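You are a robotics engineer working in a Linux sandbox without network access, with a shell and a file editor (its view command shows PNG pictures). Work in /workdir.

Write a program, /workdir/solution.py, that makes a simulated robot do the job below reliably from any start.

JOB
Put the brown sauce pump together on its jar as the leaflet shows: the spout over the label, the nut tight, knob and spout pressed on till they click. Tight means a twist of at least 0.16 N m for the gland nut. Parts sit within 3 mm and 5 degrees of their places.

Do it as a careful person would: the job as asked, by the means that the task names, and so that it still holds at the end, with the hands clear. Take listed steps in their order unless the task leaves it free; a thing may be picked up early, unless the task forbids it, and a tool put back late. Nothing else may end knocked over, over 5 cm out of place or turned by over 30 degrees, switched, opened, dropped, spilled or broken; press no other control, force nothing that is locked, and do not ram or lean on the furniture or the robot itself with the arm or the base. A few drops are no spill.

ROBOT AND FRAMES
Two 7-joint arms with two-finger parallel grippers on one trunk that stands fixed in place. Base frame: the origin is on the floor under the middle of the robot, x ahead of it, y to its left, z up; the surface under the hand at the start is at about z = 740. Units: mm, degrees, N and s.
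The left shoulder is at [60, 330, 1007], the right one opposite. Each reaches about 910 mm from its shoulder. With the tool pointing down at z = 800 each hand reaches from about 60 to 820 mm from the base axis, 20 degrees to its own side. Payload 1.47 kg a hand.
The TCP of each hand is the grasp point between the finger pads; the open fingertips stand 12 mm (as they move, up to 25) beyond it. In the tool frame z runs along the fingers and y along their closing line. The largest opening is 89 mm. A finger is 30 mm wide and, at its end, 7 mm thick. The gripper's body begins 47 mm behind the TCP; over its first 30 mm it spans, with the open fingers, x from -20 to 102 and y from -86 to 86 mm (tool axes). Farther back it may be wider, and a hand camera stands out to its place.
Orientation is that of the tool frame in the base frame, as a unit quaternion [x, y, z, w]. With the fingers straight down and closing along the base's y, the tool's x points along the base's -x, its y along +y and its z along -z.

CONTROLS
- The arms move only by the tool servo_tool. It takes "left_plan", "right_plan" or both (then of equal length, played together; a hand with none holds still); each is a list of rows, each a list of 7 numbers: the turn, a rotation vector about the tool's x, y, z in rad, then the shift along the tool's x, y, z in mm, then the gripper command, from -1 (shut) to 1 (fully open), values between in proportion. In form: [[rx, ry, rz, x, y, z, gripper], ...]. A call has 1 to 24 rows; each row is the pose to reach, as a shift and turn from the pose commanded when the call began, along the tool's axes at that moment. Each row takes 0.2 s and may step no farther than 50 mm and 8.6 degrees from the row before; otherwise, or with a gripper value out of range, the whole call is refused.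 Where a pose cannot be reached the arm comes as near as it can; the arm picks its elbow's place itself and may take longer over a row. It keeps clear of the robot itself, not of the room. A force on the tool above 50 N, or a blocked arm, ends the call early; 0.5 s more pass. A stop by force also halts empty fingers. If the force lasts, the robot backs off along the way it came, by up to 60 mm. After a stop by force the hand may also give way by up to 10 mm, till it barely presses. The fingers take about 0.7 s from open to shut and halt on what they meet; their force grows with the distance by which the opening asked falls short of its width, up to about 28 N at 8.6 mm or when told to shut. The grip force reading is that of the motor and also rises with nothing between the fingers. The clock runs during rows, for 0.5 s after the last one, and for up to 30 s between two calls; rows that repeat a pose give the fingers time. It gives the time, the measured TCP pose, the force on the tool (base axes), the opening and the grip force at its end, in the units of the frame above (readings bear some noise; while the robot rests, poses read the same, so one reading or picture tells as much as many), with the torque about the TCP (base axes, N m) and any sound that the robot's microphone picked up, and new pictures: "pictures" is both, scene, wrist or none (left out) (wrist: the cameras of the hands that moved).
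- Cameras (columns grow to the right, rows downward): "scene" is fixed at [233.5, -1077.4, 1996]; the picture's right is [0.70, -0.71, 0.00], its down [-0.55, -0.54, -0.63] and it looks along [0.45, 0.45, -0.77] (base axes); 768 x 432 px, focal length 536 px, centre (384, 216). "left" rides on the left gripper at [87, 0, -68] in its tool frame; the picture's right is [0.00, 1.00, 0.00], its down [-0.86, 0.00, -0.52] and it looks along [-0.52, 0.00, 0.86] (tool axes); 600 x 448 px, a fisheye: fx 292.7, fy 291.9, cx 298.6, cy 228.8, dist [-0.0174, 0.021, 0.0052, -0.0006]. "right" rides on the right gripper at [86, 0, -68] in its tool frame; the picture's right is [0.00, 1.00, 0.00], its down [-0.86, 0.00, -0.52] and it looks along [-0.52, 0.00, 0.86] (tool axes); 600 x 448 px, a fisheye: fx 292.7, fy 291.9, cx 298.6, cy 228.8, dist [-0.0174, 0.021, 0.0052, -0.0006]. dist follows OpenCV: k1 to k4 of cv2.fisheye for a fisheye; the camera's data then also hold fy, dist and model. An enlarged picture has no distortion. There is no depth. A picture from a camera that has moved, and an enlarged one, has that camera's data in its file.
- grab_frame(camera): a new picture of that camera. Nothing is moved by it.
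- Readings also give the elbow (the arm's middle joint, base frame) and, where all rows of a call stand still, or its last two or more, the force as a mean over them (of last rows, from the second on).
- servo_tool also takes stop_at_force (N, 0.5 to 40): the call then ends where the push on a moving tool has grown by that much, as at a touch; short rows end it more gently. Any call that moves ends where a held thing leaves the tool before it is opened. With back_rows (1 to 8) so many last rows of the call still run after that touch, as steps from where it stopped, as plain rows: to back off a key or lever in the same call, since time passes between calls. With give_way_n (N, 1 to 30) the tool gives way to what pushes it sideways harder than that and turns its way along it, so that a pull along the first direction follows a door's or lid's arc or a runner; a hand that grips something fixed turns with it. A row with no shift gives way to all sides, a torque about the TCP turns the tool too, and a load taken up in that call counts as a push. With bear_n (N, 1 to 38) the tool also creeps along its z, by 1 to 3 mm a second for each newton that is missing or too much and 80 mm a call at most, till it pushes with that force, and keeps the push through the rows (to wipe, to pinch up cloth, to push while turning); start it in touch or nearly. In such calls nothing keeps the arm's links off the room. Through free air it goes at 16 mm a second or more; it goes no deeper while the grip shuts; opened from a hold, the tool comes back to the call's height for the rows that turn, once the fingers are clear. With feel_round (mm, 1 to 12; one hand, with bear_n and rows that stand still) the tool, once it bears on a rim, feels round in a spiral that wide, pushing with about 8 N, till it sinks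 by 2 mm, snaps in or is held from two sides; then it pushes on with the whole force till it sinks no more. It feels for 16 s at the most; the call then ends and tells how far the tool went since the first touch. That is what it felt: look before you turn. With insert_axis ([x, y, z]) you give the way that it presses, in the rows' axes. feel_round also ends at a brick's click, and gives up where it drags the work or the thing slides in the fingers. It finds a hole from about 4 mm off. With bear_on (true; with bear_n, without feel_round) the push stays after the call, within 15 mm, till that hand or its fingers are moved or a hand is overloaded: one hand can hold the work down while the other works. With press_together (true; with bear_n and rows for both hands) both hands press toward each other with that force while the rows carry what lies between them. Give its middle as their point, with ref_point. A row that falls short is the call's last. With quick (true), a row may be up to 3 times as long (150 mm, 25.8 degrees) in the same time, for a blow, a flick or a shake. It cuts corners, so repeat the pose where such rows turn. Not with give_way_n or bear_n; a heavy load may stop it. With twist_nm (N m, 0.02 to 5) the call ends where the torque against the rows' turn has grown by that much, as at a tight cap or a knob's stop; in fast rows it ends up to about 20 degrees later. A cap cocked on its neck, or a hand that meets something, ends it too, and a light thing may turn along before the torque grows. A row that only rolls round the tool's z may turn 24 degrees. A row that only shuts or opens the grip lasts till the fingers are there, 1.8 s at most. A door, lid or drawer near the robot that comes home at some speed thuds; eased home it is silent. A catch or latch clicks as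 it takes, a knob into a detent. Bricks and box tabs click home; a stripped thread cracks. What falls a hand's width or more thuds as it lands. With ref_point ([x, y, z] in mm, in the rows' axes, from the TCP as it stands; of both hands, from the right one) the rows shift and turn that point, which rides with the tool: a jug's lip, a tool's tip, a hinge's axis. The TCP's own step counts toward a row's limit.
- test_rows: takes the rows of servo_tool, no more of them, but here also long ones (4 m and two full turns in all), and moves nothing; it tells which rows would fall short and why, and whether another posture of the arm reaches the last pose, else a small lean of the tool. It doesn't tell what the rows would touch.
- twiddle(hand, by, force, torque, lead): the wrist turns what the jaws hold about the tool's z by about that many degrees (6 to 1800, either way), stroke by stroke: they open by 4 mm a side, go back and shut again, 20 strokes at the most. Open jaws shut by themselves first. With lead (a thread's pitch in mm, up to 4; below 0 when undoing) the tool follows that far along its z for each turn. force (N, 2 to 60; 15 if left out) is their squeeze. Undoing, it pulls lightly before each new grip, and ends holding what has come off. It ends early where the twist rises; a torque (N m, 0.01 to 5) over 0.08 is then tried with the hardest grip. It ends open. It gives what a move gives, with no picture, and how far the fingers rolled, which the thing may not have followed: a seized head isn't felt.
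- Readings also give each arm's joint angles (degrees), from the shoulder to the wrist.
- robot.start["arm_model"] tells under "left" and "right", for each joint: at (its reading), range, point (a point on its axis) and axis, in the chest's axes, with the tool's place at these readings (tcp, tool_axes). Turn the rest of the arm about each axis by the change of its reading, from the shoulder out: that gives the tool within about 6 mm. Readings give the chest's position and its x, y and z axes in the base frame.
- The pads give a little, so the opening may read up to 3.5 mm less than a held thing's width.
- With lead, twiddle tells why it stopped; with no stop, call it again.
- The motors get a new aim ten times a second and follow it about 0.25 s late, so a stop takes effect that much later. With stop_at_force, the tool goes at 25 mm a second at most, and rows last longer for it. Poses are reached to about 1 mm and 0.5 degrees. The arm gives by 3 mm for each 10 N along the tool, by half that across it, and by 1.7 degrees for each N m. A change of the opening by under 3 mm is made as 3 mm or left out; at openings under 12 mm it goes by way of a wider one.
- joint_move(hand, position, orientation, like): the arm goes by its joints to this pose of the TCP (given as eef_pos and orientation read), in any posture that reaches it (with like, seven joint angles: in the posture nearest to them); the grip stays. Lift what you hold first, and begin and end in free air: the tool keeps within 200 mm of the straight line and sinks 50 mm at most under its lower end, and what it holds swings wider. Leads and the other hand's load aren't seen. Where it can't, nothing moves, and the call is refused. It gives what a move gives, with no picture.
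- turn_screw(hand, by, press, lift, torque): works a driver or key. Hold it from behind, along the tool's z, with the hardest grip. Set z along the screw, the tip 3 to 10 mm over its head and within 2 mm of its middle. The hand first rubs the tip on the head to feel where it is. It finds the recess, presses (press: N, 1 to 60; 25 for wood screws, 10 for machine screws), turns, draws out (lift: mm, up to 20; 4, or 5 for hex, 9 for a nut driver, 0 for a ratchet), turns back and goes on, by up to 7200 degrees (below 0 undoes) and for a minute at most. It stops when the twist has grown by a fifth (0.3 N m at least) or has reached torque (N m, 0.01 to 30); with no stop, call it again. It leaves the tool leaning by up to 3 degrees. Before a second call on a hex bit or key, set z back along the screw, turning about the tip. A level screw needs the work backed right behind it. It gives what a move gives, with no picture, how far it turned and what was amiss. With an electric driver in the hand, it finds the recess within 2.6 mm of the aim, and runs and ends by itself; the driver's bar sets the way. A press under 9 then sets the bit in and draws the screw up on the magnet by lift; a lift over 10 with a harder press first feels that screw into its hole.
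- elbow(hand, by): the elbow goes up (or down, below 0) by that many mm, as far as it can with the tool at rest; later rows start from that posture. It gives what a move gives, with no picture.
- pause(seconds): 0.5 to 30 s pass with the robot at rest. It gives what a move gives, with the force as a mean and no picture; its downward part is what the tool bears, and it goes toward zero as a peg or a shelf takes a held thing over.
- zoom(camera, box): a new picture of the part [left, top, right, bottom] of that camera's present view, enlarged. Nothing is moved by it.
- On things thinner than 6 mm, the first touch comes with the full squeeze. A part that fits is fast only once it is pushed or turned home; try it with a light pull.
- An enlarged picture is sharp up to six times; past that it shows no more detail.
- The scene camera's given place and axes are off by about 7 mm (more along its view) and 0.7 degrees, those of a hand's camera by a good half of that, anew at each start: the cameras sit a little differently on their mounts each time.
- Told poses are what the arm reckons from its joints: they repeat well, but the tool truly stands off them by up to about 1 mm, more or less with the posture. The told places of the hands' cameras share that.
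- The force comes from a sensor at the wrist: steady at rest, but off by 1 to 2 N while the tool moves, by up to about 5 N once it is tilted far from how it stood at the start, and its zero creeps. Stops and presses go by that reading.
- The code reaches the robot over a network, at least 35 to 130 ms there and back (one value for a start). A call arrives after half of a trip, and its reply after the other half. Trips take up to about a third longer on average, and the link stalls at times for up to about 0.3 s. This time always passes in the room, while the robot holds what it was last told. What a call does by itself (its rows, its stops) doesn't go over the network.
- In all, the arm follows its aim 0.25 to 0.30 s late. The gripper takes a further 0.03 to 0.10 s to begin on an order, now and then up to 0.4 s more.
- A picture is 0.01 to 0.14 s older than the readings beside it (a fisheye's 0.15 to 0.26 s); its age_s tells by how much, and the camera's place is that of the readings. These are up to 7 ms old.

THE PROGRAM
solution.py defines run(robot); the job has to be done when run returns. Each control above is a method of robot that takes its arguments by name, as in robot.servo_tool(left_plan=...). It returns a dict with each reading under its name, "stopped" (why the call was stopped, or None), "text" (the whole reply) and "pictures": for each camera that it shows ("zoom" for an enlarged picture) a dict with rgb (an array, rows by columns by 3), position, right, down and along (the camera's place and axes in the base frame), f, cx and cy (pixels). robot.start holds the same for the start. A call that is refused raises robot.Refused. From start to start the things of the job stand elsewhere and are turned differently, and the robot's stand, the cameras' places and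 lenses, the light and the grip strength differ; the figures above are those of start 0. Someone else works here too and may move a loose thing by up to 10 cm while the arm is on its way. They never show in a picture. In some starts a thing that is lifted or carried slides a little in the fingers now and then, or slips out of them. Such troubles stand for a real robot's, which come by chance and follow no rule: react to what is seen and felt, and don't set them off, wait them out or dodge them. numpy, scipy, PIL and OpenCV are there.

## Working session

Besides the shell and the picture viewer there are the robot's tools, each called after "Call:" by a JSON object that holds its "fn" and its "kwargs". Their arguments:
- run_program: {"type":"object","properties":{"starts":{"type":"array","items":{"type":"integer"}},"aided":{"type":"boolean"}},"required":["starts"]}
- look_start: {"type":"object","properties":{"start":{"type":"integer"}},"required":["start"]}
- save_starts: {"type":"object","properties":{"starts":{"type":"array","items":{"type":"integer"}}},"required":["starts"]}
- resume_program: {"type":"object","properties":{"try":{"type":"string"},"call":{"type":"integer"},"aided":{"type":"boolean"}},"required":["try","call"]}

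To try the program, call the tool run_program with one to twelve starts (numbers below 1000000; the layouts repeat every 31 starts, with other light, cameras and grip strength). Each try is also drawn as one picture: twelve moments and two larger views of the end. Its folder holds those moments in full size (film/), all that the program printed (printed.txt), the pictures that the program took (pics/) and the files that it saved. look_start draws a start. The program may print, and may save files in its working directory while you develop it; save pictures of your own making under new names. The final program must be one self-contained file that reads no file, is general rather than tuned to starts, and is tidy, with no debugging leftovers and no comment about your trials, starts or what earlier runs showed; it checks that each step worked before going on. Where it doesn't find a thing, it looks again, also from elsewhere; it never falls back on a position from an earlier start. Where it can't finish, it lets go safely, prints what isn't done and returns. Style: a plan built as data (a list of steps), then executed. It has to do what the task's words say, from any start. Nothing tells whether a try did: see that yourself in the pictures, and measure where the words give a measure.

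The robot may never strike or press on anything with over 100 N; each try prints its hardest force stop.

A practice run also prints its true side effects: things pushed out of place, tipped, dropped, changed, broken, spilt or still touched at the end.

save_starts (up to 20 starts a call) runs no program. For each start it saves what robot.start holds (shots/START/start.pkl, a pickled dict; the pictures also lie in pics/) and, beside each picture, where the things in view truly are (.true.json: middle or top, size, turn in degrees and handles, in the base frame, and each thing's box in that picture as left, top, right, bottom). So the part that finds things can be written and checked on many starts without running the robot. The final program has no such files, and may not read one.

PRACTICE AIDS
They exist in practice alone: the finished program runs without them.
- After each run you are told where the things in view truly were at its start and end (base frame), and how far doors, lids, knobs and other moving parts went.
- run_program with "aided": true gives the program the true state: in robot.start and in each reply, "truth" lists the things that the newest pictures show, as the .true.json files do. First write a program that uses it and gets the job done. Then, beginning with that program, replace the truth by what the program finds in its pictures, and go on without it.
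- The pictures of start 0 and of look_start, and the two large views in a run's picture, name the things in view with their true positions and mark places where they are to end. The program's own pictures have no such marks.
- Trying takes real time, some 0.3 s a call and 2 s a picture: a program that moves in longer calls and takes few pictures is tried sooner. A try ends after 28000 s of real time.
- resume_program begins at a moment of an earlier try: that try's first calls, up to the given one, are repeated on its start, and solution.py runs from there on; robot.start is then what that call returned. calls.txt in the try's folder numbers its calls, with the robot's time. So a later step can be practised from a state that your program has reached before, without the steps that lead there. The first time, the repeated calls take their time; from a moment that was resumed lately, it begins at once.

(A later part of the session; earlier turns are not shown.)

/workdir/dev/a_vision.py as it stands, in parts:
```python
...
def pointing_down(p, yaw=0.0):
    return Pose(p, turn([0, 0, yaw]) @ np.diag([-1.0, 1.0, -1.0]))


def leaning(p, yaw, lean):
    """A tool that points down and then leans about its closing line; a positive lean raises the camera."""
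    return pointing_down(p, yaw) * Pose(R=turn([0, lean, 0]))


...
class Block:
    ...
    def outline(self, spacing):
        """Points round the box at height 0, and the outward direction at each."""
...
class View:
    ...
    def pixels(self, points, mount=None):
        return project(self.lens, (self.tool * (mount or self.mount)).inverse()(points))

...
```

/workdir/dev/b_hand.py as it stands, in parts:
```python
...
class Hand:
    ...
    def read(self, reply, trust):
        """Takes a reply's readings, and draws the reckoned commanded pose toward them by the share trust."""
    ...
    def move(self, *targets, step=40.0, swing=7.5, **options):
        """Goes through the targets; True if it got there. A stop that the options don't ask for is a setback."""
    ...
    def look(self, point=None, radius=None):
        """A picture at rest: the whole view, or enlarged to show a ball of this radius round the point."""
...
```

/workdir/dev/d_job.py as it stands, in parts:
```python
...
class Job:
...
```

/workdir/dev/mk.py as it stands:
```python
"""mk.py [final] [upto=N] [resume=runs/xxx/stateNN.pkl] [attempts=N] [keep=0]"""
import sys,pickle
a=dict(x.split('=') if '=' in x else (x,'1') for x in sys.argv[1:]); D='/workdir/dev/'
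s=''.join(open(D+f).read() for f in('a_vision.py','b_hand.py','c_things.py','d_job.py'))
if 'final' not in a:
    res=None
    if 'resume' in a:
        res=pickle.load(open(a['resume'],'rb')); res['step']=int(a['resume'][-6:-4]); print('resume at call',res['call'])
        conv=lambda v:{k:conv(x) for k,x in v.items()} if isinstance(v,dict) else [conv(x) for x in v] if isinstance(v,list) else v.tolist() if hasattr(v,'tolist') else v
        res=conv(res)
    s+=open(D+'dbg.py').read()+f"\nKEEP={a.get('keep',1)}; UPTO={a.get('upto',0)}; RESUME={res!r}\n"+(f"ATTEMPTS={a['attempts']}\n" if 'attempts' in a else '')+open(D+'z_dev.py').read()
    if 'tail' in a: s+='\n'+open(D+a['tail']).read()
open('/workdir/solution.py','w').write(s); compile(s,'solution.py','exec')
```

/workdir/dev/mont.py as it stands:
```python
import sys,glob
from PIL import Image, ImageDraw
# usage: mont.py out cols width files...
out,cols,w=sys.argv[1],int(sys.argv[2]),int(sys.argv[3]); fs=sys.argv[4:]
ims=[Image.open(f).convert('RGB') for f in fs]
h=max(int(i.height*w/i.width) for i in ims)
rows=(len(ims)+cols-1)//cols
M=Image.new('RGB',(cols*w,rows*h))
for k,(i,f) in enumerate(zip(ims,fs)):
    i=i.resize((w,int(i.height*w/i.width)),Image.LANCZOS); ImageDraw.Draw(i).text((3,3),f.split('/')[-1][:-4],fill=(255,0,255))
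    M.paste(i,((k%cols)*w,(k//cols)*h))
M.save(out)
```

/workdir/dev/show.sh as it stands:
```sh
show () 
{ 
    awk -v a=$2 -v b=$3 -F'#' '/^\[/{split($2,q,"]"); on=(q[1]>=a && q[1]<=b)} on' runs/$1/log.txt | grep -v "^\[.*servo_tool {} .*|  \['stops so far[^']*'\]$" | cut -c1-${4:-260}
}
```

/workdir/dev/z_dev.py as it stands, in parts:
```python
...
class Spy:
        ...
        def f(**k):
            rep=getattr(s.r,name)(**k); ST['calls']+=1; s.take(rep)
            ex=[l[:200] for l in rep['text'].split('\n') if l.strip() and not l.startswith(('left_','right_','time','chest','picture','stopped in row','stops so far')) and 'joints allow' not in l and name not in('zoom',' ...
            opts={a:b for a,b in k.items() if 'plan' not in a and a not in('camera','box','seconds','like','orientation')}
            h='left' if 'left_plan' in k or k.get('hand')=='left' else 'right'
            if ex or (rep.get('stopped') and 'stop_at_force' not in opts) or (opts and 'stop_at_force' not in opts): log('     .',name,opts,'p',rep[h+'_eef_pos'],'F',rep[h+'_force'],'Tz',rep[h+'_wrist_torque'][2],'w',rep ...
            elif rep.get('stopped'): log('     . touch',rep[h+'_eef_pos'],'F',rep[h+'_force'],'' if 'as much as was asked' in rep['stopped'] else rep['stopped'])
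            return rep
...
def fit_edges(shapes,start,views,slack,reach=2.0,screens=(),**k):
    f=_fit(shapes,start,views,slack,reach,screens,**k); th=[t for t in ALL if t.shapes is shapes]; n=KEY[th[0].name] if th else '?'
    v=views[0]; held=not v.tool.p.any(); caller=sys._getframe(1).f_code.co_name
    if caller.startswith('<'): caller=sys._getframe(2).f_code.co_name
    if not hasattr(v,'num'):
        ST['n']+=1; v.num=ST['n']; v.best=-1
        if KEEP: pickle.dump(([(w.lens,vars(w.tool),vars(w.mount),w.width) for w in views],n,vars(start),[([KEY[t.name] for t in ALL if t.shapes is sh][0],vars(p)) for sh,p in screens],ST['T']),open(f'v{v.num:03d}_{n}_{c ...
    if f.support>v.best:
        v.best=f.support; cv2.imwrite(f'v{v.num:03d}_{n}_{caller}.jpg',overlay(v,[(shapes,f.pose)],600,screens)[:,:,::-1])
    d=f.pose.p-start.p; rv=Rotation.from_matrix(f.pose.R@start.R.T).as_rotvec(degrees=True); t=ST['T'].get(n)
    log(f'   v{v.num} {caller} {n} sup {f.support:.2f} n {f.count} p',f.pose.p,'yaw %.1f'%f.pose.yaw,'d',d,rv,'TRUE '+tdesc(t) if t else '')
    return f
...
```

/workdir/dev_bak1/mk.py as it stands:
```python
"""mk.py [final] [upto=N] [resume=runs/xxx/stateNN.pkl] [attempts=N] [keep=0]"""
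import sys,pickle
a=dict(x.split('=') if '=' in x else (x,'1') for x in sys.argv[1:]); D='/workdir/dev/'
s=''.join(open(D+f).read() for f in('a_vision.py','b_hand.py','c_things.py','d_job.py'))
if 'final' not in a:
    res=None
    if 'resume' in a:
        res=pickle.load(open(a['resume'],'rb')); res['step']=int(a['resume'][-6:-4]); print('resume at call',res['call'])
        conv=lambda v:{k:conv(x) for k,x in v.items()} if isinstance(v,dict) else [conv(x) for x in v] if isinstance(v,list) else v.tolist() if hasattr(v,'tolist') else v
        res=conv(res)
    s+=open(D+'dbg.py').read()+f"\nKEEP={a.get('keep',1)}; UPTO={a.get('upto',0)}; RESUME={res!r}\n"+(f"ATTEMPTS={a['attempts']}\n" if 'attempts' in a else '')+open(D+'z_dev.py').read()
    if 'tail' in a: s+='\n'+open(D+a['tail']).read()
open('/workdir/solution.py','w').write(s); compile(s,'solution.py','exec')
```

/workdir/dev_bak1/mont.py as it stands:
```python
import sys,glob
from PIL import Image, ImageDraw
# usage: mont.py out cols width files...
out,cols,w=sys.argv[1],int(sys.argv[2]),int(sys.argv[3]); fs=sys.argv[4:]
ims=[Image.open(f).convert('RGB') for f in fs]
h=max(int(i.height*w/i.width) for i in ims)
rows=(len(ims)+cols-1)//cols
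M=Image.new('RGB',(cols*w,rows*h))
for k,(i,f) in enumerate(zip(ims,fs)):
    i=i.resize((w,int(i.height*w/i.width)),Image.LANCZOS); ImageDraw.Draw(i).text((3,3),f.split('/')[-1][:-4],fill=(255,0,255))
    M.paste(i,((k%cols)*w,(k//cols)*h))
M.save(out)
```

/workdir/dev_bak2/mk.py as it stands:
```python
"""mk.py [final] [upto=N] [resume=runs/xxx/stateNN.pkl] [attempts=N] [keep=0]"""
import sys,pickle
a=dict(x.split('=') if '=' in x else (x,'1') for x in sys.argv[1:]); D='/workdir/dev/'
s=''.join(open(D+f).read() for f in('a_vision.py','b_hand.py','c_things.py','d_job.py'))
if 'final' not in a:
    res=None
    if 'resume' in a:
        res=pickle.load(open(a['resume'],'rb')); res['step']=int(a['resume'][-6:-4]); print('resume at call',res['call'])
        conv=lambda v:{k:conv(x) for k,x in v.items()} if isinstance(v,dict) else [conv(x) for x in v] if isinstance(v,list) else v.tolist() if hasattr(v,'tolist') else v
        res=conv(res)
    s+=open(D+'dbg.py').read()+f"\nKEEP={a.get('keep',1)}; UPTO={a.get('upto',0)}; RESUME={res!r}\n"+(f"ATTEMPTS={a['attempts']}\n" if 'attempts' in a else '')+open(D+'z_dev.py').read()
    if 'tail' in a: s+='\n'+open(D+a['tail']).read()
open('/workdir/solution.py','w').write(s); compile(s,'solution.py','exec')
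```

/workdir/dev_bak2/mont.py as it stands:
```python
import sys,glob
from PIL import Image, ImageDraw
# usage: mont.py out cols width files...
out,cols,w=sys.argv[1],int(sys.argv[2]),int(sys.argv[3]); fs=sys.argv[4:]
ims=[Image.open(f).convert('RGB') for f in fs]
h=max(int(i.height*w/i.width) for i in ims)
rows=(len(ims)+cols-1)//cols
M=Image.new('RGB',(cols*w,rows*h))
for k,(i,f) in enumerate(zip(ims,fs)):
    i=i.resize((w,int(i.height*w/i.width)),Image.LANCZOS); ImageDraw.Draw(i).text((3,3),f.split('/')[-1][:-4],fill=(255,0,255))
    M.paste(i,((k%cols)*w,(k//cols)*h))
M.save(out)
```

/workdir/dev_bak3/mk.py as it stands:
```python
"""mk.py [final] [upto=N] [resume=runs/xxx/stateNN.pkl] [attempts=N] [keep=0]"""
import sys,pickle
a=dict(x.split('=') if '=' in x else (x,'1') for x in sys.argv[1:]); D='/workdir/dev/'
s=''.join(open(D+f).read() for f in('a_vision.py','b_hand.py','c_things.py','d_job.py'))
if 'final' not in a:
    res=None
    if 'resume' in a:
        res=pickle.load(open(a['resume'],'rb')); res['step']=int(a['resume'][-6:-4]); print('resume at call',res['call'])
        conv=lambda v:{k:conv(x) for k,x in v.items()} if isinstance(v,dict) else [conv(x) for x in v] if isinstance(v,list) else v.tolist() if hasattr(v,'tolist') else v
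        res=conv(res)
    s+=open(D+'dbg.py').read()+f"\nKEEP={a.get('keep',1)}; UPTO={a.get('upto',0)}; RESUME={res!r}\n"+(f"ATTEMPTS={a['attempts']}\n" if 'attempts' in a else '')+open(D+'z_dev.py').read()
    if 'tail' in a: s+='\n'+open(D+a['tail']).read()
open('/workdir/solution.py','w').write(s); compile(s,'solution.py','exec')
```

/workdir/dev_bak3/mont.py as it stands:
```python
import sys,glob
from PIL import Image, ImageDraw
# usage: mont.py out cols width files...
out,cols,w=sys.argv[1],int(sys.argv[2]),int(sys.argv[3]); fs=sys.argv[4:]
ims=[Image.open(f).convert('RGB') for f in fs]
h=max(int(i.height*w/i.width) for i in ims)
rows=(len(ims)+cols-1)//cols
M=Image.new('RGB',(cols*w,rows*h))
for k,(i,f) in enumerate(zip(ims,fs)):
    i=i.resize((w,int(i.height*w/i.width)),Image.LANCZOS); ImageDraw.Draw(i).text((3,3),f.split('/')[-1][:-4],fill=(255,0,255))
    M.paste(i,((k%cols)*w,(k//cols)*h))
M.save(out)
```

```bash
cd /workdir; . dev/show.sh; show 043_start80 903 925 250 | grep -v "sweep"; echo; show 043_start80 976 979 250;  show 043_start80 1004 1007 250; sed -n 975,980p runs/043_start80/calls.txt | cut -c1-300; ls runs/043_start80/film | head -20
```

```text
[1283 #906]    examine v70 spout at [ 329. -339.  749.] -> OK [ 328.3 -339.1  748.4] tilt 96 sup 0.78 n 960 TRUE [327.0, -339.0, 748.0] tilt 96 15s
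[1283 #906]    side_grip right yaw -30 hold [11.   0.  20.4] lean -21 -> 75
[1310 #911]    open_to 0 -> w 17.8 sq 28.1 p [ 339.4 -309.5  770.7] F [ 0.7 -0.4 -1.1]
[1310 #911]    close_on right spout w 17.8 yaw -30 lean 21 reach 509 err [0.2 0.1 0.2] F [ 0.7 -0.4 -1.1] J [  4. -11.  -7. 171. -85.  10. -71.]
[1326 #916]    v71 see_held spout sup 0.81 n 187 p [-32.9   0.3  32.8] yaw -0.1 d [0.3 0.4 0.3] [0.  0.5 0.1] TRUE [274.0, 63.0] z[920.0, 998.0] yaw -90.0 tilt 0
[1326 #916]    v71 see_held spout sup 0.49 n 189 p [-36.3  -0.1  35.6] yaw 7.5 d [-3.1  0.   3.2] [ 3.2 -0.2 -0.5] TRUE [274.0, 63.0] z[920.0, 998.0] yaw -90.0 tilt 0
[1326 #916]    v71 see_held spout sup 0.53 n 188 p [-34.8  -0.1  34.6] yaw 5.9 d [-1.6  0.   2.2] [ 3.2  0.5 -0.6] TRUE [274.0, 63.0] z[920.0, 998.0] yaw -90.0 tilt 0
[1326 #916]    v71 see_held spout sup 0.52 n 189 p [-35.9  -0.   35.4] yaw 5.0 d [-2.7  0.1  3. ] [0.  0.1 0.3] TRUE [274.0, 63.0] z[920.0, 998.0] yaw -90.0 tilt 0
[1326 #916]    v71 see_held spout sup 0.52 n 190 p [-35.4  -0.1  35. ] yaw 4.1 d [-2.2  0.   2.5] [-2.7  0.1  1.1] TRUE [274.0, 63.0] z[920.0, 998.0] yaw -90.0 tilt 0
[1326 #916]    v71 see_held spout sup 0.69 n 194 p [-36.7  -0.1  35.6] yaw 0.9 d [-3.4 -0.   3.2] [ 3.4 -0.7 -0.4] TRUE [274.0, 63.0] z[920.0, 998.0] yaw -90.0 tilt 0
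[1326 #916]    v71 see_held spout sup 0.85 n 188 p [-33.7  -0.3  33.4] yaw 0.1 d [-0.4 -0.2  1. ] [0.5 0.1 0.3] TRUE [274.0, 63.0] z[920.0, 998.0] yaw -90.0 tilt 0
[1326 #916]    v71 see_held spout sup 0.85 n 188 p [-33.7  -0.3  33.4] yaw 0.1 d [-0.4 -0.2  1. ] [-5.2  0.1  1.8] TRUE [274.0, 63.0] z[920.0, 998.0] yaw -90.0 tilt 0
[1326 #916]    v71 see_held spout sup 0.51 n 190 p [-35.3  -0.1  34.5] yaw -2.3 d [-2.1 -0.   2.1] [-1.8 -0.8  0.9] TRUE [274.0, 63.0] z[920.0, 998.0] yaw -90.0 tilt 0
[1326 #916]    v71 see_held spout sup 0.47 n 190 p [-35.5  -0.1  34.5] yaw -3.9 d [-2.2  0.   2.1] [-1.5 -1.1  0.7] TRUE [274.0, 63.0] z[920.0, 998.0] yaw -90.0 tilt 0
[1326 #916]    v71 see_held spout sup 0.49 n 185 p [-35.3  -0.2  34.4] yaw -6.1 d [-2.1 -0.   2. ] [ 0.2 -0.8  0.4] TRUE [274.0, 63.0] z[920.0, 998.0] yaw -90.0 tilt 0
[1326 #916]    v71 see_held spout sup 0.53 n 176 p [-35.5  -0.2  34.5] yaw -7.3 d [-2.2 -0.1  2.1] [-1.3 -1.   0.8] TRUE [274.0, 63.0] z[920.0, 998.0] yaw -90.0 tilt 0
[1326 #916]    v71 see_held spout sup 0.46 n 186 p [-35.2  -0.1  34.4] yaw 7.5 d [-0.6  0.   5. ] [ 2.5  4.3 -0.2] TRUE [274.0, 63.0] z[920.0, 998.0] yaw -90.0 tilt 0
[1326 #916]    v71 see_held spout sup 0.44 n 192 p [-36.9  -0.   36. ] yaw 6.3 d [-2.3  0.1  6.5] [0.7 4.6 0.2] TRUE [274.0, 63.0] z[920.0, 998.0] yaw -90.0 tilt 0
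[1326 #916]    v71 see_held spout sup 0.50 n 191 p [-36.3  -0.1  35.4] yaw 4.8 d [-1.6  0.   5.9] [0.1 4.5 0.3] TRUE [274.0, 63.0] z[920.0, 998.0] yaw -90.0 tilt 0
[1326 #916]    v71 see_held spout sup 0.50 n 190 p [-35.6  -0.1  34.9] yaw 4.0 d [-1.  -0.   5.4] [-2.6  4.7  1. ] TRUE [274.0, 63.0] z[920.0, 998.0] yaw -90.0 tilt 0
[1326 #916]    v71 see_held spout sup 0.51 n 193 p [-36.3  -0.1  35.6] yaw 2.6 d [-1.7  0.   6.1] [-3.   4.9  1.1] TRUE [274.0, 63.0] z[920.0, 998.0] yaw -90.0 tilt 0
[1326 #916]    v71 see_held spout sup 0.85 n 189 p [-33.7  -0.3  33.4] yaw 0.1 d [ 1.  -0.2  3.9] [0.5 5.1 0.3] TRUE [274.0, 63.0] z[920.0, 998.0] yaw -90.0 tilt 0
[1326 #916]    v71 see_held spout sup 0.85 n 188 p [-33.7  -0.3  33.4] yaw 0.1 d [ 1.  -0.2  3.9] [-5.3  5.1  1.6] TRUE [274.0, 63.0] z[920.0, 998.0] yaw -90.0 tilt 0
[1326 #916]    v71 see_held spout sup 0.54 n 193 p [-36.4  -0.1  35. ] yaw -1.3 d [-1.7 -0.   5.6] [-5.3  3.4  1.5] TRUE [274.0, 63.0] z[920.0, 998.0] yaw -90.0 tilt 0
[1326 #916]    v71 see_held spout sup 0.50 n 191 p [-35.5  -0.1  34.5] yaw -3.0 d [-0.8  0.   5. ] [-5.3  4.   1.5] TRUE [274.0, 63.0] z[920.0, 998.0] yaw -90.0 tilt 0
[1326 #916]    v71 see_held spout sup 0.42 n 193 p [-35.9  -0.1  34.2] yaw -4.3 d [-1.3  0.   4.8] [-2.9  1.9  1. ] TRUE [274.0, 63.0] z[920.0, 998.0] yaw -90.0 tilt 0
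[1326 #916]    v71 see_held spout sup 0.47 n 182 p [-35.6  -0.2  34.5] yaw -6.4 d [-0.9 -0.   5. ] [-4.1  3.7  1.3] TRUE [274.0, 63.0] z[920.0, 998.0] yaw -90.0 tilt 0
[1326 #916]    v71 see_held spout sup 0.49 n 189 p [-36.2  -0.1  35.6] yaw 7.6 d [-4.7  0.   0.3] [ 3.1 -5.1 -0.6] TRUE [274.0, 63.0] z[920.0, 998.0] yaw -90.0 tilt 0
[1326 #916]    v71 see_held spout sup 0.52 n 188 p [-34.8  -0.1  34.6] yaw 5.9 d [-3.2  0.  -0.6] [ 3.1 -4.5 -0.7] TRUE [274.0, 63.0] z[920.0, 998.0] yaw -90.0 tilt 0
[1326 #916]    v71 see_held spout sup 0.50 n 191 p [-36.1   0.   35.6] yaw 4.2 d [-4.5  0.1  0.3] [ 2.3 -4.9 -0.5] TRUE [274.0, 63.0] z[920.0, 998.0] yaw -90.0 tilt 0
[1326 #916]    v71 see_held spout sup 0.52 n 189 p [-35.6  -0.1  35.4] yaw 2.7 d [-4.  -0.   0.1] [ 2.8 -4.5 -0.4] TRUE [274.0, 63.0] z[920.0, 998.0] yaw -90.0 tilt 0
[1326 #916]    v71 see_held spout sup 0.83 n 190 p [-33.6  -0.3  33.4] yaw 0.1 d [-2.  -0.2 -1.8] [ 6.2 -4.8 -1.5] TRUE [274.0, 63.0] z[920.0, 998.0] yaw -90.0 tilt 0
[1326 #916]    v71 see_held spout sup 0.85 n 188 p [-33.6  -0.3  33.4] yaw 0.1 d [-2.1 -0.2 -1.9] [ 0.5 -4.8  0.3] TRUE [274.0, 63.0] z[920.0, 998.0] yaw -90.0 tilt 0
[1326 #916]    v71 see_held spout sup 0.55 n 192 p [-36.2  -0.1  35.2] yaw -1.2 d [-4.6 -0.  -0.1] [ 0.  -5.9  0.4] TRUE [274.0, 63.0] z[920.0, 998.0] yaw -90.0 tilt 0
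[1326 #916]    v71 see_held spout sup 0.47 n 191 p [-35.5  -0.2  34.6] yaw -3.4 d [-3.9 -0.1 -0.7] [ 2.8 -5.8 -0.4] TRUE [274.0, 63.0] z[920.0, 998.0] yaw -90.0 tilt 0
[1326 #916]    v71 see_held spout sup 0.48 n 191 p [-35.6  -0.1  35. ] yaw -5.2 d [-4.  -0.  -0.2] [ 2.3 -5.2 -0.3] TRUE [274.0, 63.0] z[920.0, 998.0] yaw -90.0 tilt 0
[1326 #916]    v71 see_held spout sup 0.51 n 178 p [-35.6  -0.1  34.8] yaw -7.3 d [-4.  -0.  -0.4] [ 3.5 -5.5 -0.7] TRUE [274.0, 63.0] z[920.0, 998.0] yaw -90.0 tilt 0
[1326 #916]    v71 see_held spout sup 0.52 n 176 p [-35.5  -0.2  34.6] yaw -7.3 d [-3.9 -0.  -0.7] [-1.5 -5.8  0.9] TRUE [274.0, 63.0] z[920.0, 998.0] yaw -90.0 tilt 0
[1326 #916]    v71 see_held spout sup 0.49 n 192 p [-37.   -0.1  36.1] yaw 7.4 d [ 0.1 -0.   2.6] [ 3.5 -0.2 -0.5] TRUE [274.0, 63.0] z[920.0, 998.0] yaw -90.0 tilt 0
[1326 #916]    v71 see_held spout sup 0.47 n 194 p [-39.1   0.   37.5] yaw 5.6 d [-2.   0.1  4. ] [ 2.7 -0.9 -0.4] TRUE [274.0, 63.0] z[920.0, 998.0] yaw -90.0 tilt 0
[1326 #916]    v71 see_held spout sup 0.48 n 195 p [-37.9  -0.1  36.5] yaw 4.2 d [-0.8 -0.   3. ] [ 1.9 -0.9 -0.1] TRUE [274.0, 63.0] z[920.0, 998.0] yaw -90.0 tilt 0
[1326 #916]    v71 see_held spout sup 0.51 n 195 p [-37.5  -0.1  36.5] yaw 2.7 d [-0.4 -0.   3. ] [ 2.2 -0.3 -0.1] TRUE [274.0, 63.0] z[920.0, 998.0] yaw -90.0 tilt 0
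[1326 #916]    v71 see_held spout sup 0.69 n 191 p [-36.2  -0.1  35.2] yaw 0.3 d [ 0.9 -0.   1.7] [ 5.2 -0.9 -1. ] TRUE [274.0, 63.0] z[920.0, 998.0] yaw -90.0 tilt 0
[1326 #916]    v71 see_held spout sup 0.85 n 189 p [-33.7  -0.3  33.4] yaw 0.1 d [ 3.4 -0.2 -0.1] [0.5 0.1 0.3] TRUE [274.0, 63.0] z[920.0, 998.0] yaw -90.0 tilt 0
[1326 #916]    v71 see_held spout sup 0.47 n 187 p [-36.2  -0.1  36.6] yaw -0.1 d [ 0.9 -0.   3.1] [-4.   4.4  2. ] TRUE [274.0, 63.0] z[920.0, 998.0] yaw -90.0 tilt 0
[1326 #916]    v71 see_held spout sup 0.47 n 194 p [-38.6  -0.   37.2] yaw -3.2 d [-1.5  0.   3.7] [ 1.3 -0.7  0. ] TRUE [274.0, 63.0] z[920.0, 998.0] yaw -90.0 tilt 0
[1326 #916]    v71 see_held spout sup 0.43 n 195 p [-37.4  -0.1  36.3] yaw -5.0 d [-0.3  0.   2.8] [ 2.  -0.6 -0.1] TRUE [274.0, 63.0] z[920.0, 998.0] yaw -90.0 tilt 0
[1326 #916]    v71 see_held spout sup 0.48 n 180 p [-37.4  -0.1  36.2] yaw -6.9 d [-0.3 -0.   2.7] [ 2.6 -0.7 -0.2] TRUE [274.0, 63.0] z[920.0, 998.0] yaw -90.0 tilt 0
[1326 #916]    v71 see_held spout sup 0.45 n 176 p [-38.3  -0.1  36.8] yaw -8.0 d [-1.2  0.   3.4] [ 0.3 -0.9  0.3] TRUE [274.0, 63.0] z[920.0, 998.0] yaw -90.0 tilt 0
[1326 #916]    v71 see_held spout sup 0.28 n 197 p [-42.3  -0.7  32.7] yaw 5.7 d [-3.8 -0.6  2.2] [ 1.  -1.3  0.9] TRUE [274.0, 63.0] z[920.0, 998.0] yaw -90.0 tilt 0
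[1326 #916]    v71 see_held spout sup 0.46 n 199 p [-40.9   0.   39.1] yaw 6.5 d [-2.4  0.1  8.5] [0.2 4.7 0.2] TRUE [274.0, 63.0] z[920.0, 998.0] yaw -90.0 tilt 0
[1326 #916]    v71 see_held spout sup 0.48 n 194 p [-38.1  -0.1  36.7] yaw 4.3 d [ 0.4 -0.   6.1] [1.8 4.1 0. ] TRUE [274.0, 63.0] z[920.0, 998.0] yaw -90.0 tilt 0
[1326 #916]    v71 see_held spout sup 0.32 n 194 p [-41.4   0.1  30.9] yaw 1.6 d [-2.9  0.2  0.4] [ 0.2 -2.6  0.2] TRUE [274.0, 63.0] z[920.0, 998.0] yaw -90.0 tilt 0
[1326 #916]    v71 see_held spout sup 0.62 n 196 p [-38.9  -0.   37.1] yaw 0.9 d [-0.4  0.1  6.6] [ 2.5  3.5 -0.2] TRUE [274.0, 63.0] z[920.0, 998.0] yaw -90.0 tilt 0
[1326 #916]    v71 see_held spout sup 0.85 n 189 p [-33.7  -0.3  33.4] yaw 0.1 d [ 4.8 -0.2  2.9] [0.5 5.1 0.3] TRUE [274.0, 63.0] z[920.0, 998.0] yaw -90.0 tilt 0
[1326 #916]    v71 see_held spout sup 0.62 n 190 p [-34.9  -0.   34.1] yaw -0.7 d [3.6 0.1 3.6] [-3.   4.3  0.9] TRUE [274.0, 63.0] z[920.0, 998.0] yaw -90.0 tilt 0
[1326 #916]    v71 see_held spout sup 0.52 n 193 p [-36.7  -0.1  35.4] yaw -2.1 d [1.7 0.  4.9] [-2.5  3.6  0.9] TRUE [274.0, 63.0] z[920.0, 998.0] yaw -90.0 tilt 0
[1326 #916]    v71 see_held spout sup 0.49 n 190 p [-36.2  -0.2  35. ] yaw -4.0 d [ 2.3 -0.1  4.5] [-0.5  3.7  0.6] TRUE [274.0, 63.0] z[920.0, 998.0] yaw -90.0 tilt 0
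[1326 #916]    v71 see_held spout sup 0.48 n 187 p [-35.9  -0.2  34.8] yaw -5.8 d [ 2.6 -0.1  4.2] [-0.   3.7  0.5] TRUE [274.0, 63.0] z[920.0, 998.0] yaw -90.0 tilt 0
[1326 #916]    v71 see_held spout sup 0.52 n 176 p [-36.   -0.1  34.9] yaw -7.2 d [ 2.5 -0.1  4.4] [-1.5  3.9  0.8] TRUE [274.0, 63.0] z[920.0, 998.0] yaw -90.0 tilt 0
[1326 #916]    v71 see_held spout sup 0.43 n 192 p [-38.9  -0.1  37.8] yaw 7.7 d [-3.5  0.   1.5] [ 4.  -4.1 -0.9] TRUE [274.0, 63.0] z[920.0, 998.0] yaw -90.0 tilt 0
[1326 #916]    v71 see_held spout sup 0.53 n 193 p [-38.   -0.1  37. ] yaw 5.3 d [-2.5  0.   0.7] [ 4.4 -5.2 -1. ] TRUE [274.0, 63.0] z[920.0, 998.0] yaw -90.0 tilt 0
[1326 #916]    v71 see_held spout sup 0.48 n 194 p [-37.6  -0.1  36.3] yaw 4.2 d [-2.1  0.   0. ] [ 1.9 -5.7 -0.2] TRUE [274.0, 63.0] z[920.0, 998.0] yaw -90.0 tilt 0
[1326 #916]    v71 see_held spout sup 0.56 n 199 p [-39.3   0.   38. ] yaw 1.4 d [-3.8  0.1  1.7] [ 6.5 -5.  -1.8] TRUE [274.0, 63.0] z[920.0, 998.0] yaw -90.0 tilt 0
[1326 #916]    v71 see_held spout sup 0.55 n 193 p [-37.2  -0.2  36.6] yaw 1.2 d [-1.7 -0.1  0.3] [ 2.6 -3.7 -0.4] TRUE [274.0, 63.0] z[920.0, 998.0] yaw -90.0 tilt 0
[1326 #916]    v71 see_held spout sup 0.46 n 185 p [-35.6  -0.1  36.3] yaw 0.1 d [-0.1 -0.  -0. ] [1.1 0.1 0.3] TRUE [274.0, 63.0] z[920.0, 998.0] yaw -90.0 tilt 0
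[1326 #916]    v71 see_held spout sup 0.46 n 195 p [-39.    0.   38.2] yaw -2.7 d [-3.6  0.1  1.8] [ 3.3 -3.4 -0.9] TRUE [274.0, 63.0] z[920.0, 998.0] yaw -90.0 tilt 0
[1326 #916]    v71 see_held spout sup 0.43 n 195 p [-38.6   0.   37.8] yaw -3.2 d [-3.2  0.1  1.5] [-0.8 -3.4  0.5] TRUE [274.0, 63.0] z[920.0, 998.0] yaw -90.0 tilt 0
[1326 #916]    v71 see_held spout sup 0.43 n 195 p [-38.6  -0.1  37.5] yaw -5.3 d [-3.1  0.   1.2] [ 1.6 -4.5 -0.1] TRUE [274.0, 63.0] z[920.0, 998.0] yaw -90.0 tilt 0
[1326 #916]    v71 see_held spout sup 0.49 n 182 p [-37.6  -0.1  36.5] yaw -6.9 d [-2.2  0.   0.2] [ 2.  -5.4 -0.2] TRUE [274.0, 63.0] z[920.0, 998.0] yaw -90.0 tilt 0
[1326 #916]    v71 see_held spout sup 0.46 n 175 p [-37.6  -0.1  36.8] yaw -8.5 d [-2.2 -0.   0.5] [ 0.7 -5.1  0.2] TRUE [274.0, 63.0] z[920.0, 998.0] yaw -90.0 tilt 0
[1326 #916]    v71 see_held spout sup 0.25 n 193 p [-43.1   0.4  27.2] yaw 3.5 d [-2.2  0.5 -7.4] [ 0.4 -8.5 -0.1] TRUE [274.0, 63.0] z[920.0, 998.0] yaw -90.0 tilt 0
[1326 #916]    v71 see_held spout sup 0.26 n 192 p [-44.    0.4  31.6] yaw 6.7 d [-3.   0.5 -2.9] [-3.8 -2.3  1.1] TRUE [274.0, 63.0] z[920.0, 998.0] yaw -90.0 tilt 0
[1326 #916]    v71 see_held spout sup 0.27 n 199 p [-44.6   0.5  29. ] yaw 2.4 d [-3.7  0.6 -5.5] [-1.  -7.3  0.1] TRUE [274.0, 63.0] z[920.0, 998.0] yaw -90.0 tilt 0
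[1326 #916]    v71 see_held spout sup 0.37 n 195 p [-44.1  -0.   31.8] yaw 3.4 d [-3.2  0.1 -2.7] [-1.1 -2.5  0.9] TRUE [274.0, 63.0] z[920.0, 998.0] yaw -90.0 tilt 0
[1326 #916]    v71 see_held spout sup 0.29 n 188 p [-40.5   0.2  29.5] yaw 2.8 d [ 0.4  0.2 -5. ] [-3.6 -1.2  1.5] TRUE [274.0, 63.0] z[920.0, 998.0] yaw -90.0 tilt 0
[1326 #916]    v71 see_held spout sup 0.36 n 194 p [-42.5   0.6  28.8] yaw -0.9 d [-1.6  0.7 -5.8] [-1.5 -5.5 -0.6] TRUE [274.0, 63.0] z[920.0, 998.0] yaw -90.0 tilt 0
[1326 #916]    v71 see_held spout sup 0.35 n 191 p [-41.3   0.4  29.8] yaw -0.7 d [-0.4  0.5 -4.8] [-2.8 -1.7  0.9] TRUE [274.0, 63.0] z[920.0, 998.0] yaw -90.0 tilt 0
[1326 #916]    v71 see_held spout sup 0.26 n 196 p [-43.6   0.4  29.1] yaw -1.6 d [-2.6  0.5 -5.4] [-2.3 -5.9  0.6] TRUE [274.0, 63.0] z[920.0, 998.0] yaw -90.0 tilt 0
[1326 #916]    v71 see_held spout sup 0.24 n 196 p [-43.5   0.4  28. ] yaw -2.2 d [-2.5  0.5 -6.5] [-2.7 -7.4  0.6] TRUE [274.0, 63.0] z[920.0, 998.0] yaw -90.0 tilt 0
[1326 #916]    v71 see_held spout sup 0.24 n 193 p [-47.   -0.2  29.8] yaw -2.0 d [-6.  -0.1 -4.7] [-0.2 -9.8  0.5] TRUE [274.0, 63.0] z[920.0, 998.0] yaw -90.0 tilt 0
[1326 #916]    v71 see_held spout sup 0.24 n 173 p [-43.9   0.4  30. ] yaw -5.4 d [-2.9  0.5 -4.6] [-2.4 -4.9  0.6] TRUE [274.0, 63.0] z[920.0, 998.0] yaw -90.0 tilt 0
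[1326 #916]    v71 see_held spout sup 0.31 n 196 p [-42.9   0.4  26. ] yaw 2.3 d [-0.5  0.4 -5.5] [ 1.1 -5.6 -0.2] TRUE [274.0, 63.0] z[920.0, 998.0] yaw -90.0 tilt 0
[1326 #916]    v71 see_held spout sup 0.29 n 198 p [-44.7   0.5  27.3] yaw 1.8 d [-2.3  0.6 -4.3] [-3.1 -5.8  0.2] TRUE [274.0, 63.0] z[920.0, 998.0] yaw -90.0 tilt 0
[1326 #916]    v71 see_held spout sup 0.31 n 199 p [-45.6   0.7  25.8] yaw -0.4 d [-3.2  0.7 -5.8] [ 0.2 -9.4 -0.4] TRUE [274.0, 63.0] z[920.0, 998.0] yaw -90.0 tilt 0
[1326 #916]    v71 see_held spout sup 0.36 n 200 p [-44.8   0.6  27.1] yaw 0.1 d [-2.5  0.6 -4.4] [ 1.7 -6.3 -0.6] TRUE [274.0, 63.0] z[920.0, 998.0] yaw -90.0 tilt 0
[1326 #916]    v71 see_held spout sup 0.46 n 204 p [-45.4  -1.5  24.9] yaw 1.7 d [-3.1 -1.4 -6.6] [  6.3 -11.1   1.4] TRUE [274.0, 63.0] z[920.0, 998.0] yaw -90.0 tilt 0
[1326 #916]    v71 see_held spout sup 0.35 n 201 p [-45.2   0.5  28.6] yaw -0.5 d [-2.9  0.6 -2.9] [ 0.3 -4.1 -0.3] TRUE [274.0, 63.0] z[920.0, 998.0] yaw -90.0 tilt 0
[1326 #916]    v71 see_held spout sup 0.34 n 190 p [-39.    0.3  26.7] yaw -0.0 d [ 3.4  0.4 -4.9] [-4.6  1.3  1.3] TRUE [274.0, 63.0] z[920.0, 998.0] yaw -90.0 tilt 0
[1326 #916]    v71 see_held spout sup 0.26 n 202 p [-46.2   0.7  28.8] yaw -1.5 d [-3.9  0.7 -2.7] [-1.8 -5.1 -0.2] TRUE [274.0, 63.0] z[920.0, 998.0] yaw -90.0 tilt 0
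[1326 #916]    v71 see_held spout sup 0.25 n 203 p [-46.2   0.6  28.4] yaw -1.9 d [-3.8  0.7 -3.2] [-1.7 -5.7 -0.2] TRUE [274.0, 63.0] z[920.0, 998.0] yaw -90.0 tilt 0
[1326 #916]    v71 see_held spout sup 0.25 n 194 p [-47.1   0.1  30. ] yaw -2.3 d [-4.7  0.2 -1.6] [-1.5 -4.6  0.4] TRUE [274.0, 63.0] z[920.0, 998.0] yaw -90.0 tilt 0
[1326 #916]    v71 see_held spout sup 0.26 n 186 p [-45.7   0.5  27.8] yaw -2.5 d [-3.3  0.6 -3.8] [-1.  -6.3 -0.1] TRUE [274.0, 63.0] z[920.0, 998.0] yaw -90.0 tilt 0
[1326 #916]    v71 see_held spout sup 0.43 n 195 p [-41.3   0.   40.3] yaw 8.3 d [-2.   0.1  2.9] [ 4.6 -2.  -1.4] TRUE [274.0, 63.0] z[920.0, 998.0] yaw -90.0 tilt 0
[1326 #916]    v71 see_held spout sup 0.39 n 196 p [-42.8  -0.1  41.6] yaw 8.0 d [-3.5  0.   4.2] [ 0.6 -1.4  0.1] TRUE [274.0, 63.0] z[920.0, 998.0] yaw -90.0 tilt 0
[1326 #916]    v71 see_held spout sup 0.40 n 197 p [-42.3   0.   41.2] yaw 5.6 d [-3.   0.1  3.9] [ 1.  -1.2 -0.1] TRUE [274.0, 63.0] z[920.0, 998.0] yaw -90.0 tilt 0
[1326 #916]    v71 see_held spout sup 0.47 n 195 p [-42.8  -0.1  41.7] yaw 4.0 d [-3.5 -0.   4.4] [ 0.5 -0.9  0.2] TRUE [274.0, 63.0] z[920.0, 998.0] yaw -90.0 tilt 0
[1326 #916]    v71 see_held spout sup 0.52 n 191 p [-40.6   0.1  39.7] yaw 0.2 d [-1.3  0.2  2.4] [ 4.5 -1.5 -1.5] TRUE [274.0, 63.0] z[920.0, 998.0] yaw -90.0 tilt 0
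[1326 #916]    v71 see_held spout sup 0.39 n 186 p [-38.8   0.1  38.9] yaw -1.5 d [0.6 0.2 1.6] [ 2.8  0.5 -1.3] TRUE [274.0, 63.0] z[920.0, 998.0] yaw -90.0 tilt 0
[1326 #916]    v71 see_held spout sup 0.34 n 182 p [-38.1  -0.   39. ] yaw -1.1 d [1.2 0.  1.6] [-1.8  2.7  1.4] TRUE [274.0, 63.0] z[920.0, 998.0] yaw -90.0 tilt 0
[1326 #916]    v71 see_held spout sup 0.40 n 196 p [-41.   -0.   39.9] yaw -3.8 d [-1.7  0.1  2.5] [ 0.7 -2.5  0. ] TRUE [274.0, 63.0] z[920.0, 998.0] yaw -90.0 tilt 0
[1326 #916]    v71 see_held spout sup 0.37 n 194 p [-41.7   0.   40.5] yaw -5.9 d [-2.3  0.1  3.2] [ 0.4 -2.   0.1] TRUE [274.0, 63.0] z[920.0, 998.0] yaw -90.0 tilt 0
[1326 #916]    v71 see_held spout sup 0.38 n 185 p [-41.4   0.1  40.3] yaw -7.6 d [-2.1  0.2  2.9] [-0.9 -2.1  0.4] TRUE [274.0, 63.0] z[920.0, 998.0] yaw -90.0 tilt 0
[1326 #916]    v71 see_held spout sup 0.40 n 166 p [-41.2   0.   40.1] yaw -10.7 d [-1.9  0.1  2.8] [ 1.6 -2.2 -0.3] TRUE [274.0, 63.0] z[920.0, 998.0] yaw -90.0 tilt 0
[1346 #922]    v72 recognise lid sup 0.74 n 250 p [375.8  63.9 827.5] yaw -89.9 d [0.6 0.7 0.3] [0.  0.  0.1] TRUE [376.0, 64.0] z[827.0, 855.0] yaw -90.0 tilt 0
[1346 #922]    v72 recognise lid sup 0.32 n 305 p [375.2  69.4 828. ] yaw -81.5 d [0.  0.2 0.8] [0.  0.  0.5] TRUE [376.0, 64.0] z[827.0, 855.0] yaw -90.0 tilt 0
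[1347 #924]    v73 see_host lid sup 0.91 n 151 p [375.7  63.9 827.5] yaw -89.9 d [-0.1  0.   0. ] [0. 0. 0.] TRUE [376.0, 64.0] z[827.0, 855.0] yaw -90.0 tilt 0

[1473 #976]    examine v79 spout at [282. 209. 748.] -> OK [280.1 208.8 748.4] tilt 96 sup 0.66 n 981 TRUE [280.0, 208.0, 748.0] tilt 96 12s
[1473 #976]    side_grip left yaw 127 hold [11.   0.  20.4] lean -21 -> 75
[1492 #978]      . touch [308.3, 223.6, 801.7] F [0.0, 0.9, 0.0] 
[1492 #978] !! SETBACK the fingers met something above the spout
[1492 #979]   WORLD spout [291.0, 194.0] z[733.0, 799.0] yaw 128.0 tilt 131 -> [280.0, 208.0] z[735.0, 762.0] yaw 127.0 tilt 96
[1536 #1004]    examine v83 spout at [281. 209. 748.] -> OK [280.1 208.8 748.4] tilt 96 sup 0.67 n 980 TRUE [280.0, 208.0, 748.0] tilt 96 16s
[1536 #1004]    side_grip left yaw 127 hold [11.   0.  20.4] lean -21 -> 75
[1558 #1006]      . touch [308.9, 223.9, 801.5] F [0.1, 1.2, -1.1] 
[1558 #1006] !! SETBACK the fingers met something above the spout
975 1473.4 s pause
976 1473.5 s zoom
977 1488.0 s servo_tool
978 1491.6 s servo_tool
979 1491.7 s grab_frame
980 1493.8 s pause
00_0s.png
01_44s.png
02_121s.png
03_183s.png
04_275s.png
05_493s.png
06_626s.png
07_809s.png
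08_972s.png
09_1174s.png
10_1558s.png
11_1638s.png
```

```bash
cd /workdir; python3 - <<'EOF'
import re
s=open('dev/z_dev.py').read()
s=s.replace("""    if f.support>v.best:
        v.best=f.support; cv2""","""    if f.support<=v.best and caller=='see_held': return f
    if f.support>v.best:
        v.best=f.support; cv2""")
open('dev/z_dev.py','w').write(s)
from PIL import Image
im=Image.open('runs/043_start80/film/10_1558s.png'); print(im.size)
EOF
```

```text
(640, 400)
```

View /workdir/runs/043_start80/film/10_1558s.png

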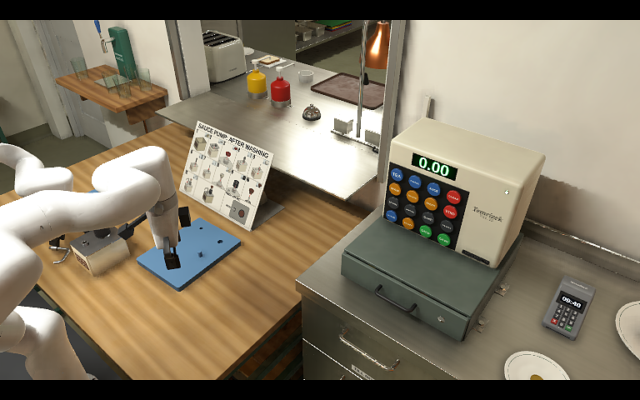

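```bash
cd /workdir; . dev/show.sh; show 043_start43 440 590 200 | grep -v "sweep\|see_board" | awk '!/see_held/ || ++n<2' | tail -42; grep -h "press_home\|heard" runs/043_start{64,78,97}/log.txt | cut -c1-220
```

```text
[738 #440]    v60 recognise knob sup 0.95 n 87 p [ 517.2 -179.8  760. ] yaw -91.9 d [ 0.2 -0.1  0. ] [0. 0. 0.] TRUE [517.0, -180.0] z[760.0, 788.0] yaw -92.0 tilt 0
[738 #440]    v60 recognise knob sup 0.49 n 87 p [ 519.6 -182.   760. ] yaw -91.9 d [-0.4 -0.2  0. ] [0. 0. 0.] TRUE [517.0, -180.0] z[760.0, 788.0] yaw -92.0 tilt 0
[745 #444]    open_to 0 -> w 38.1 sq 28.5 p [ 517.  -179.7  798. ] F [-0.4  0.2  0.2]
[745 #444]    close_on right knob w 38.1 yaw -20 lean 0 reach 239 err [-0.2  0.1  0.4] F [-0.4  0.2  0.2] J [  16.   17.    2.  126.   -1.   37. -141.]
[756 #449]    v61 see_held knob sup 0.79 n 96 p [-1.8 -0.4 38. ] yaw 72.0 d [-1.6 -0.3 -0. ] [ 0.3 -1.4 -0. ] TRUE [397.0, 46.0] z[979.0, 1008.0] yaw -100.0 tilt 2
[758 #451]    v62 recognise lid sup 0.76 n 261 p [375.7  45.9 827.8] yaw -89.3 d [-0.   0.3 -0.4] [ 0.   0.  -0.2] TRUE [376.0, 46.0] z[827.0, 855.0] yaw -89.0 tilt 0
[758 #451]    v62 recognise lid sup 0.70 n 263 p [375.6  45.7 828.8] yaw -89.3 d [1.4 4.6 0.6] [0.  0.  5.7] TRUE [376.0, 46.0] z[827.0, 855.0] yaw -89.0 tilt 0
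[759 #453]    v63 see_host plunger sup 0.92 n 84 p [397.9  45.5 824.8] yaw -89.3 d [ 0. -0.  0.] [-0.   0.2  0. ] TRUE [398.0, 45.0] z[824.0, 923.0] yaw -93.0 tilt 0
[766 #458]      . touch [399.3, 46.4, 960.4] F [-0.4, 0.3, 0.6] 
[774 #467]      . touch [397.9, 46.5, 960.4] F [-0.3, 0.1, 0.6] 
[782 #476]      . touch [399.0, 45.9, 960.3] F [-0.4, 0.2, 0.7] 
[787 #481]      . touch [398.2, 46.0, 960.2] F [-0.5, -0.1, 0.7] 
[790 #484]      . touch [398.1, 46.8, 960.5] F [-0.2, 0.1, 0.5] 
[798 #493]      . touch [398.6, 45.9, 960.5] F [-0.3, 0.2, 0.3] 
[806 #502]      . touch [398.7, 46.7, 960.6] F [0.0, 0.2, 0.7] 
[815 #511]      . touch [396.6, 46.7, 960.2] F [-0.5, 0.0, 0.7] 
[819 #515]      . touch [399.6, 46.0, 960.4] F [-0.2, 0.2, 0.8] 
[823 #519]      . touch [397.5, 46.0, 960.3] F [-0.1, -0.1, 0.7] 
[828 #524]      . touch [397.3, 47.0, 960.6] F [-0.6, 0.4, 0.7] 
[836 #533]      . touch [398.7, 45.0, 960.3] F [0.0, 0.3, 0.6] 
[841 #539]      . touch [399.3, 46.5, 960.4] F [-0.5, -0.1, 0.3] 
[850 #548]    enter probe [-0.4 -1.   0. ] mouth [398.   45.4 923.8] foot [398.   44.5 916.9] F [-0.6  0.1  0.1]
[851 #549]      . touch [398.3, 45.3, 953.0] F [-0.8, -0.2, 0.5] 
[863 #560]    press_home False F [-3.9 -5.6 23.1] foot [400.1  45.8 911.7]
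[863 #560]    let_go foot [400.1  45.8 911.7] F [-3.9 -5.6 23.1]
[865 #561]    open_to 54 -> w 53.6 sq 0.0 p [400.2  46.1 949.4] F [-0.3  0.1  0.4]
[866 #562] !! SETBACK the knob has not clicked
[866 #563]   WORLD knob [517.0, -180.0] z[760.0, 788.0] yaw -92.0 tilt 0 -> [398.0, 46.0] z[912.0, 941.0] yaw -101.0 tilt 1
[870 #565] == press the knob on
[892 #576]    v66 recognise lid sup 0.83 n 248 p [375.9  45.7 828.3] yaw -89.0 d [ 0.2 -0.3  0.5] [0.  0.  0.3] TRUE [376.0, 46.0] z[827.0, 855.0] yaw -89.0 tilt 0
[892 #576]    v66 recognise lid sup 0.38 n 279 p [375.5  49.8 826.4] yaw -82.8 d [ 1.3 -0.6 -1.4] [0.  0.  0.5] TRUE [376.0, 46.0] z[827.0, 855.0] yaw -89.0 tilt 0
[904 #588]    examine v67 knob at [401.  46. 925.] -> OK [398.6  45.3 926.1] tilt 0 sup 0.97 n 348 TRUE [398.0, 46.0, 926.0] tilt 1 5s
[904 #589] == press the spout in
[358 #250]      . servo_tool {} p [416.2, 36.5, 899.1] F [-0.3, -0.2, 0.3] Tz -0.01 w 29.7 |  ['heard: thud']
[744 #488]      . servo_tool {} p [418.6, 38.8, 948.6] F [-2.7, -4.0, 18.6] Tz -0.01 w 37.5 |  ['heard: snap']
[744 #488]    press_home True F [-2.7 -4.  18.6] foot [418.7  38.8 910.6]
[798 #522]      . servo_tool {} p [353.1, 37.6, 919.4] F [-2.5, -4.1, 13.6] Tz -0.02 w 10.0 |  ['heard: snap']
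[798 #522]    press_home True F [-2.5 -4.1 13.6] foot [356.3  37.9 839.7]
[354 #242]      . servo_tool {} p [393.9, 92.4, 900.2] F [-0.1, -0.3, 0.3] Tz -0.01 w 30.4 |  ['heard: thud']
[725 #476]      . servo_tool {} p [395.4, 96.5, 948.6] F [-0.9, -3.2, 13.5] Tz -0.02 w 37.6 |  ['heard: snap']
[725 #476]    press_home True F [-0.9 -3.2 13.5] foot [395.4  96.6 911.1]
[785 #517]      . servo_tool {} p [331.0, 97.5, 919.3] F [-2.5, -4.4, 16.8] Tz -0.05 w 9.9 |  ['heard: snap']
[785 #517]    press_home True F [-2.5 -4.4 16.8] foot [335.   97.9 840. ]
[322 #232]      . servo_tool {} p [417.3, 37.6, 899.7] F [0.4, 0.0, -0.1] Tz 0.01 w 29.7 |  ['heard: thud']
[794 #559]      . servo_tool {} p [416.7, 38.5, 948.4] F [-2.9, -5.7, 18.2] Tz 0.02 w 37.5 |  ['heard: snap']
[794 #559]    press_home True F [-2.9 -5.7 18.2] foot [417.2  38.3 911. ]
[854 #597]      . servo_tool {} p [353.0, 37.6, 918.7] F [-6.1, -6.0, 17.4] Tz 0.03 w 10.0 |  ['heard: snap']
[854 #597]    press_home True F [-6.1 -6.  17.4] foot [355.9  37.7 839.9]
```

```bash
cd /workdir; cat > dev/e31.py <<'EOF'
def run(robot):
    job=Job(robot); L,R=job.left,job.right
    R.move(leaning([400,-260,1050],-90,0)); R.move(leaning([400,-260,1030],-90,88))
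    for k,yaw in enumerate((2,90)):
        L.move(pointing_down([440 if k==0 else 400,110 if k==0 else 170,950],yaw))
        v=R.look(L.pose([40,0,-90]),150); im=cv2.resize(v.rgb,None,fx=900/v.rgb.shape[1],fy=900/v.rgb.shape[1]); s=900/v.rgb.shape[1]
        for p in v.pixels(L.pose(L.outline(L.width))): cv2.circle(im,tuple((p*s).astype(int).tolist()),3,(0,255,0),-1)
        for x in (60,80,100,120):
            for z in (-60,-80,-100,-120,-140):
                p=v.pixels(L.pose([x,0,z])); cv2.circle(im,tuple((p*s).astype(int).tolist()),2,(255,0,0),-1) if k==0 else 0
        for y in (-40,-20,0,20,40):
            for z in (-60,-80,-100,-120):
                p=v.pixels(L.pose([100,y,z])); cv2.circle(im,tuple((p*s).astype(int).tolist()),2,(255,0,0),-1) if k else 0
        cv2.imwrite(f'hand{k}.jpg',im[:,:,::-1])
EOF
python3 dev/mk.py keep=0 tail=e31.py
```

```text
(no output)
```

Call:
{"fn": "run_program", "kwargs": {"starts": [0], "aided": true}}

```text
start 0: the program ran to its end; ended at 13 s after 8 calls; force stops 0; side effects: none; picture: runs/045_start0/film.png
truly, at the start (base frame, mm): brown sauce jar middle [571.0, 136.0, 787.0], turned 135.0 degrees; sauce pump lid middle [647.0, 371.0, 774.0], turned -92.0 degrees; barrel seal middle [467.0, -86.0, 765.0], turned -76.0 degrees; pump barrel middle [448.0, 404.0, 797.0], turned 165.0 degrees; valve ball middle [511.0, 345.0, 774.0], turned -92.0 degrees; pump spring middle [594.0, -183.0, 790.0], turned -76.0 degrees; pump plunger middle [682.0, -162.0, 795.0], turned -76.0 degrees; rod guide middle [484.0, -154.0, 768.0], turned -76.0 degrees; gland nut middle [545.0, -87.0, 780.0], turned -76.0 degrees; plunger knob middle [505.0, -219.0, 774.0], turned -76.0 degrees; pump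 spout middle [630.0, -61.0, 784.0], turned -76.0 degrees; blue peg board middle [581.0, -130.0, 761.0], turned -76.0 degrees; blue drying board middle [602.0, 392.0, 754.0], turned -92.0 degrees
truly, at the end (base frame, mm): brown sauce jar middle [571.0, 136.0, 787.0], turned 135.0 degrees; sauce pump lid middle [647.0, 371.0, 774.0], turned -92.0 degrees; barrel seal middle [467.0, -86.0, 765.0], turned -76.0 degrees; pump barrel middle [448.0, 404.0, 797.0], turned 165.0 degrees; valve ball middle [511.0, 345.0, 774.0], turned -92.0 degrees; pump spring middle [594.0, -183.0, 790.0], turned -76.0 degrees; pump plunger middle [682.0, -162.0, 795.0], turned -76.0 degrees; rod guide middle [484.0, -154.0, 768.0], turned -76.0 degrees; gland nut middle [545.0, -87.0, 780.0], turned -76.0 degrees; plunger knob middle [505.0, -219.0, 774.0], turned -76.0 degrees; pump spout middle [630.0, -61.0, 784.0], turned -76.0 degrees; blue peg board middle [581.0, -130.0, 761.0], turned -76.0 degrees; blue drying board middle [602.0, 392.0, 754.0], turned -92.0 degrees
```

```bash
cd /workdir; python3 dev/mont.py /tmp/m.png 2 750 runs/045_start0/hand0.jpg runs/045_start0/hand1.jpg
```

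```text
(no output)
```

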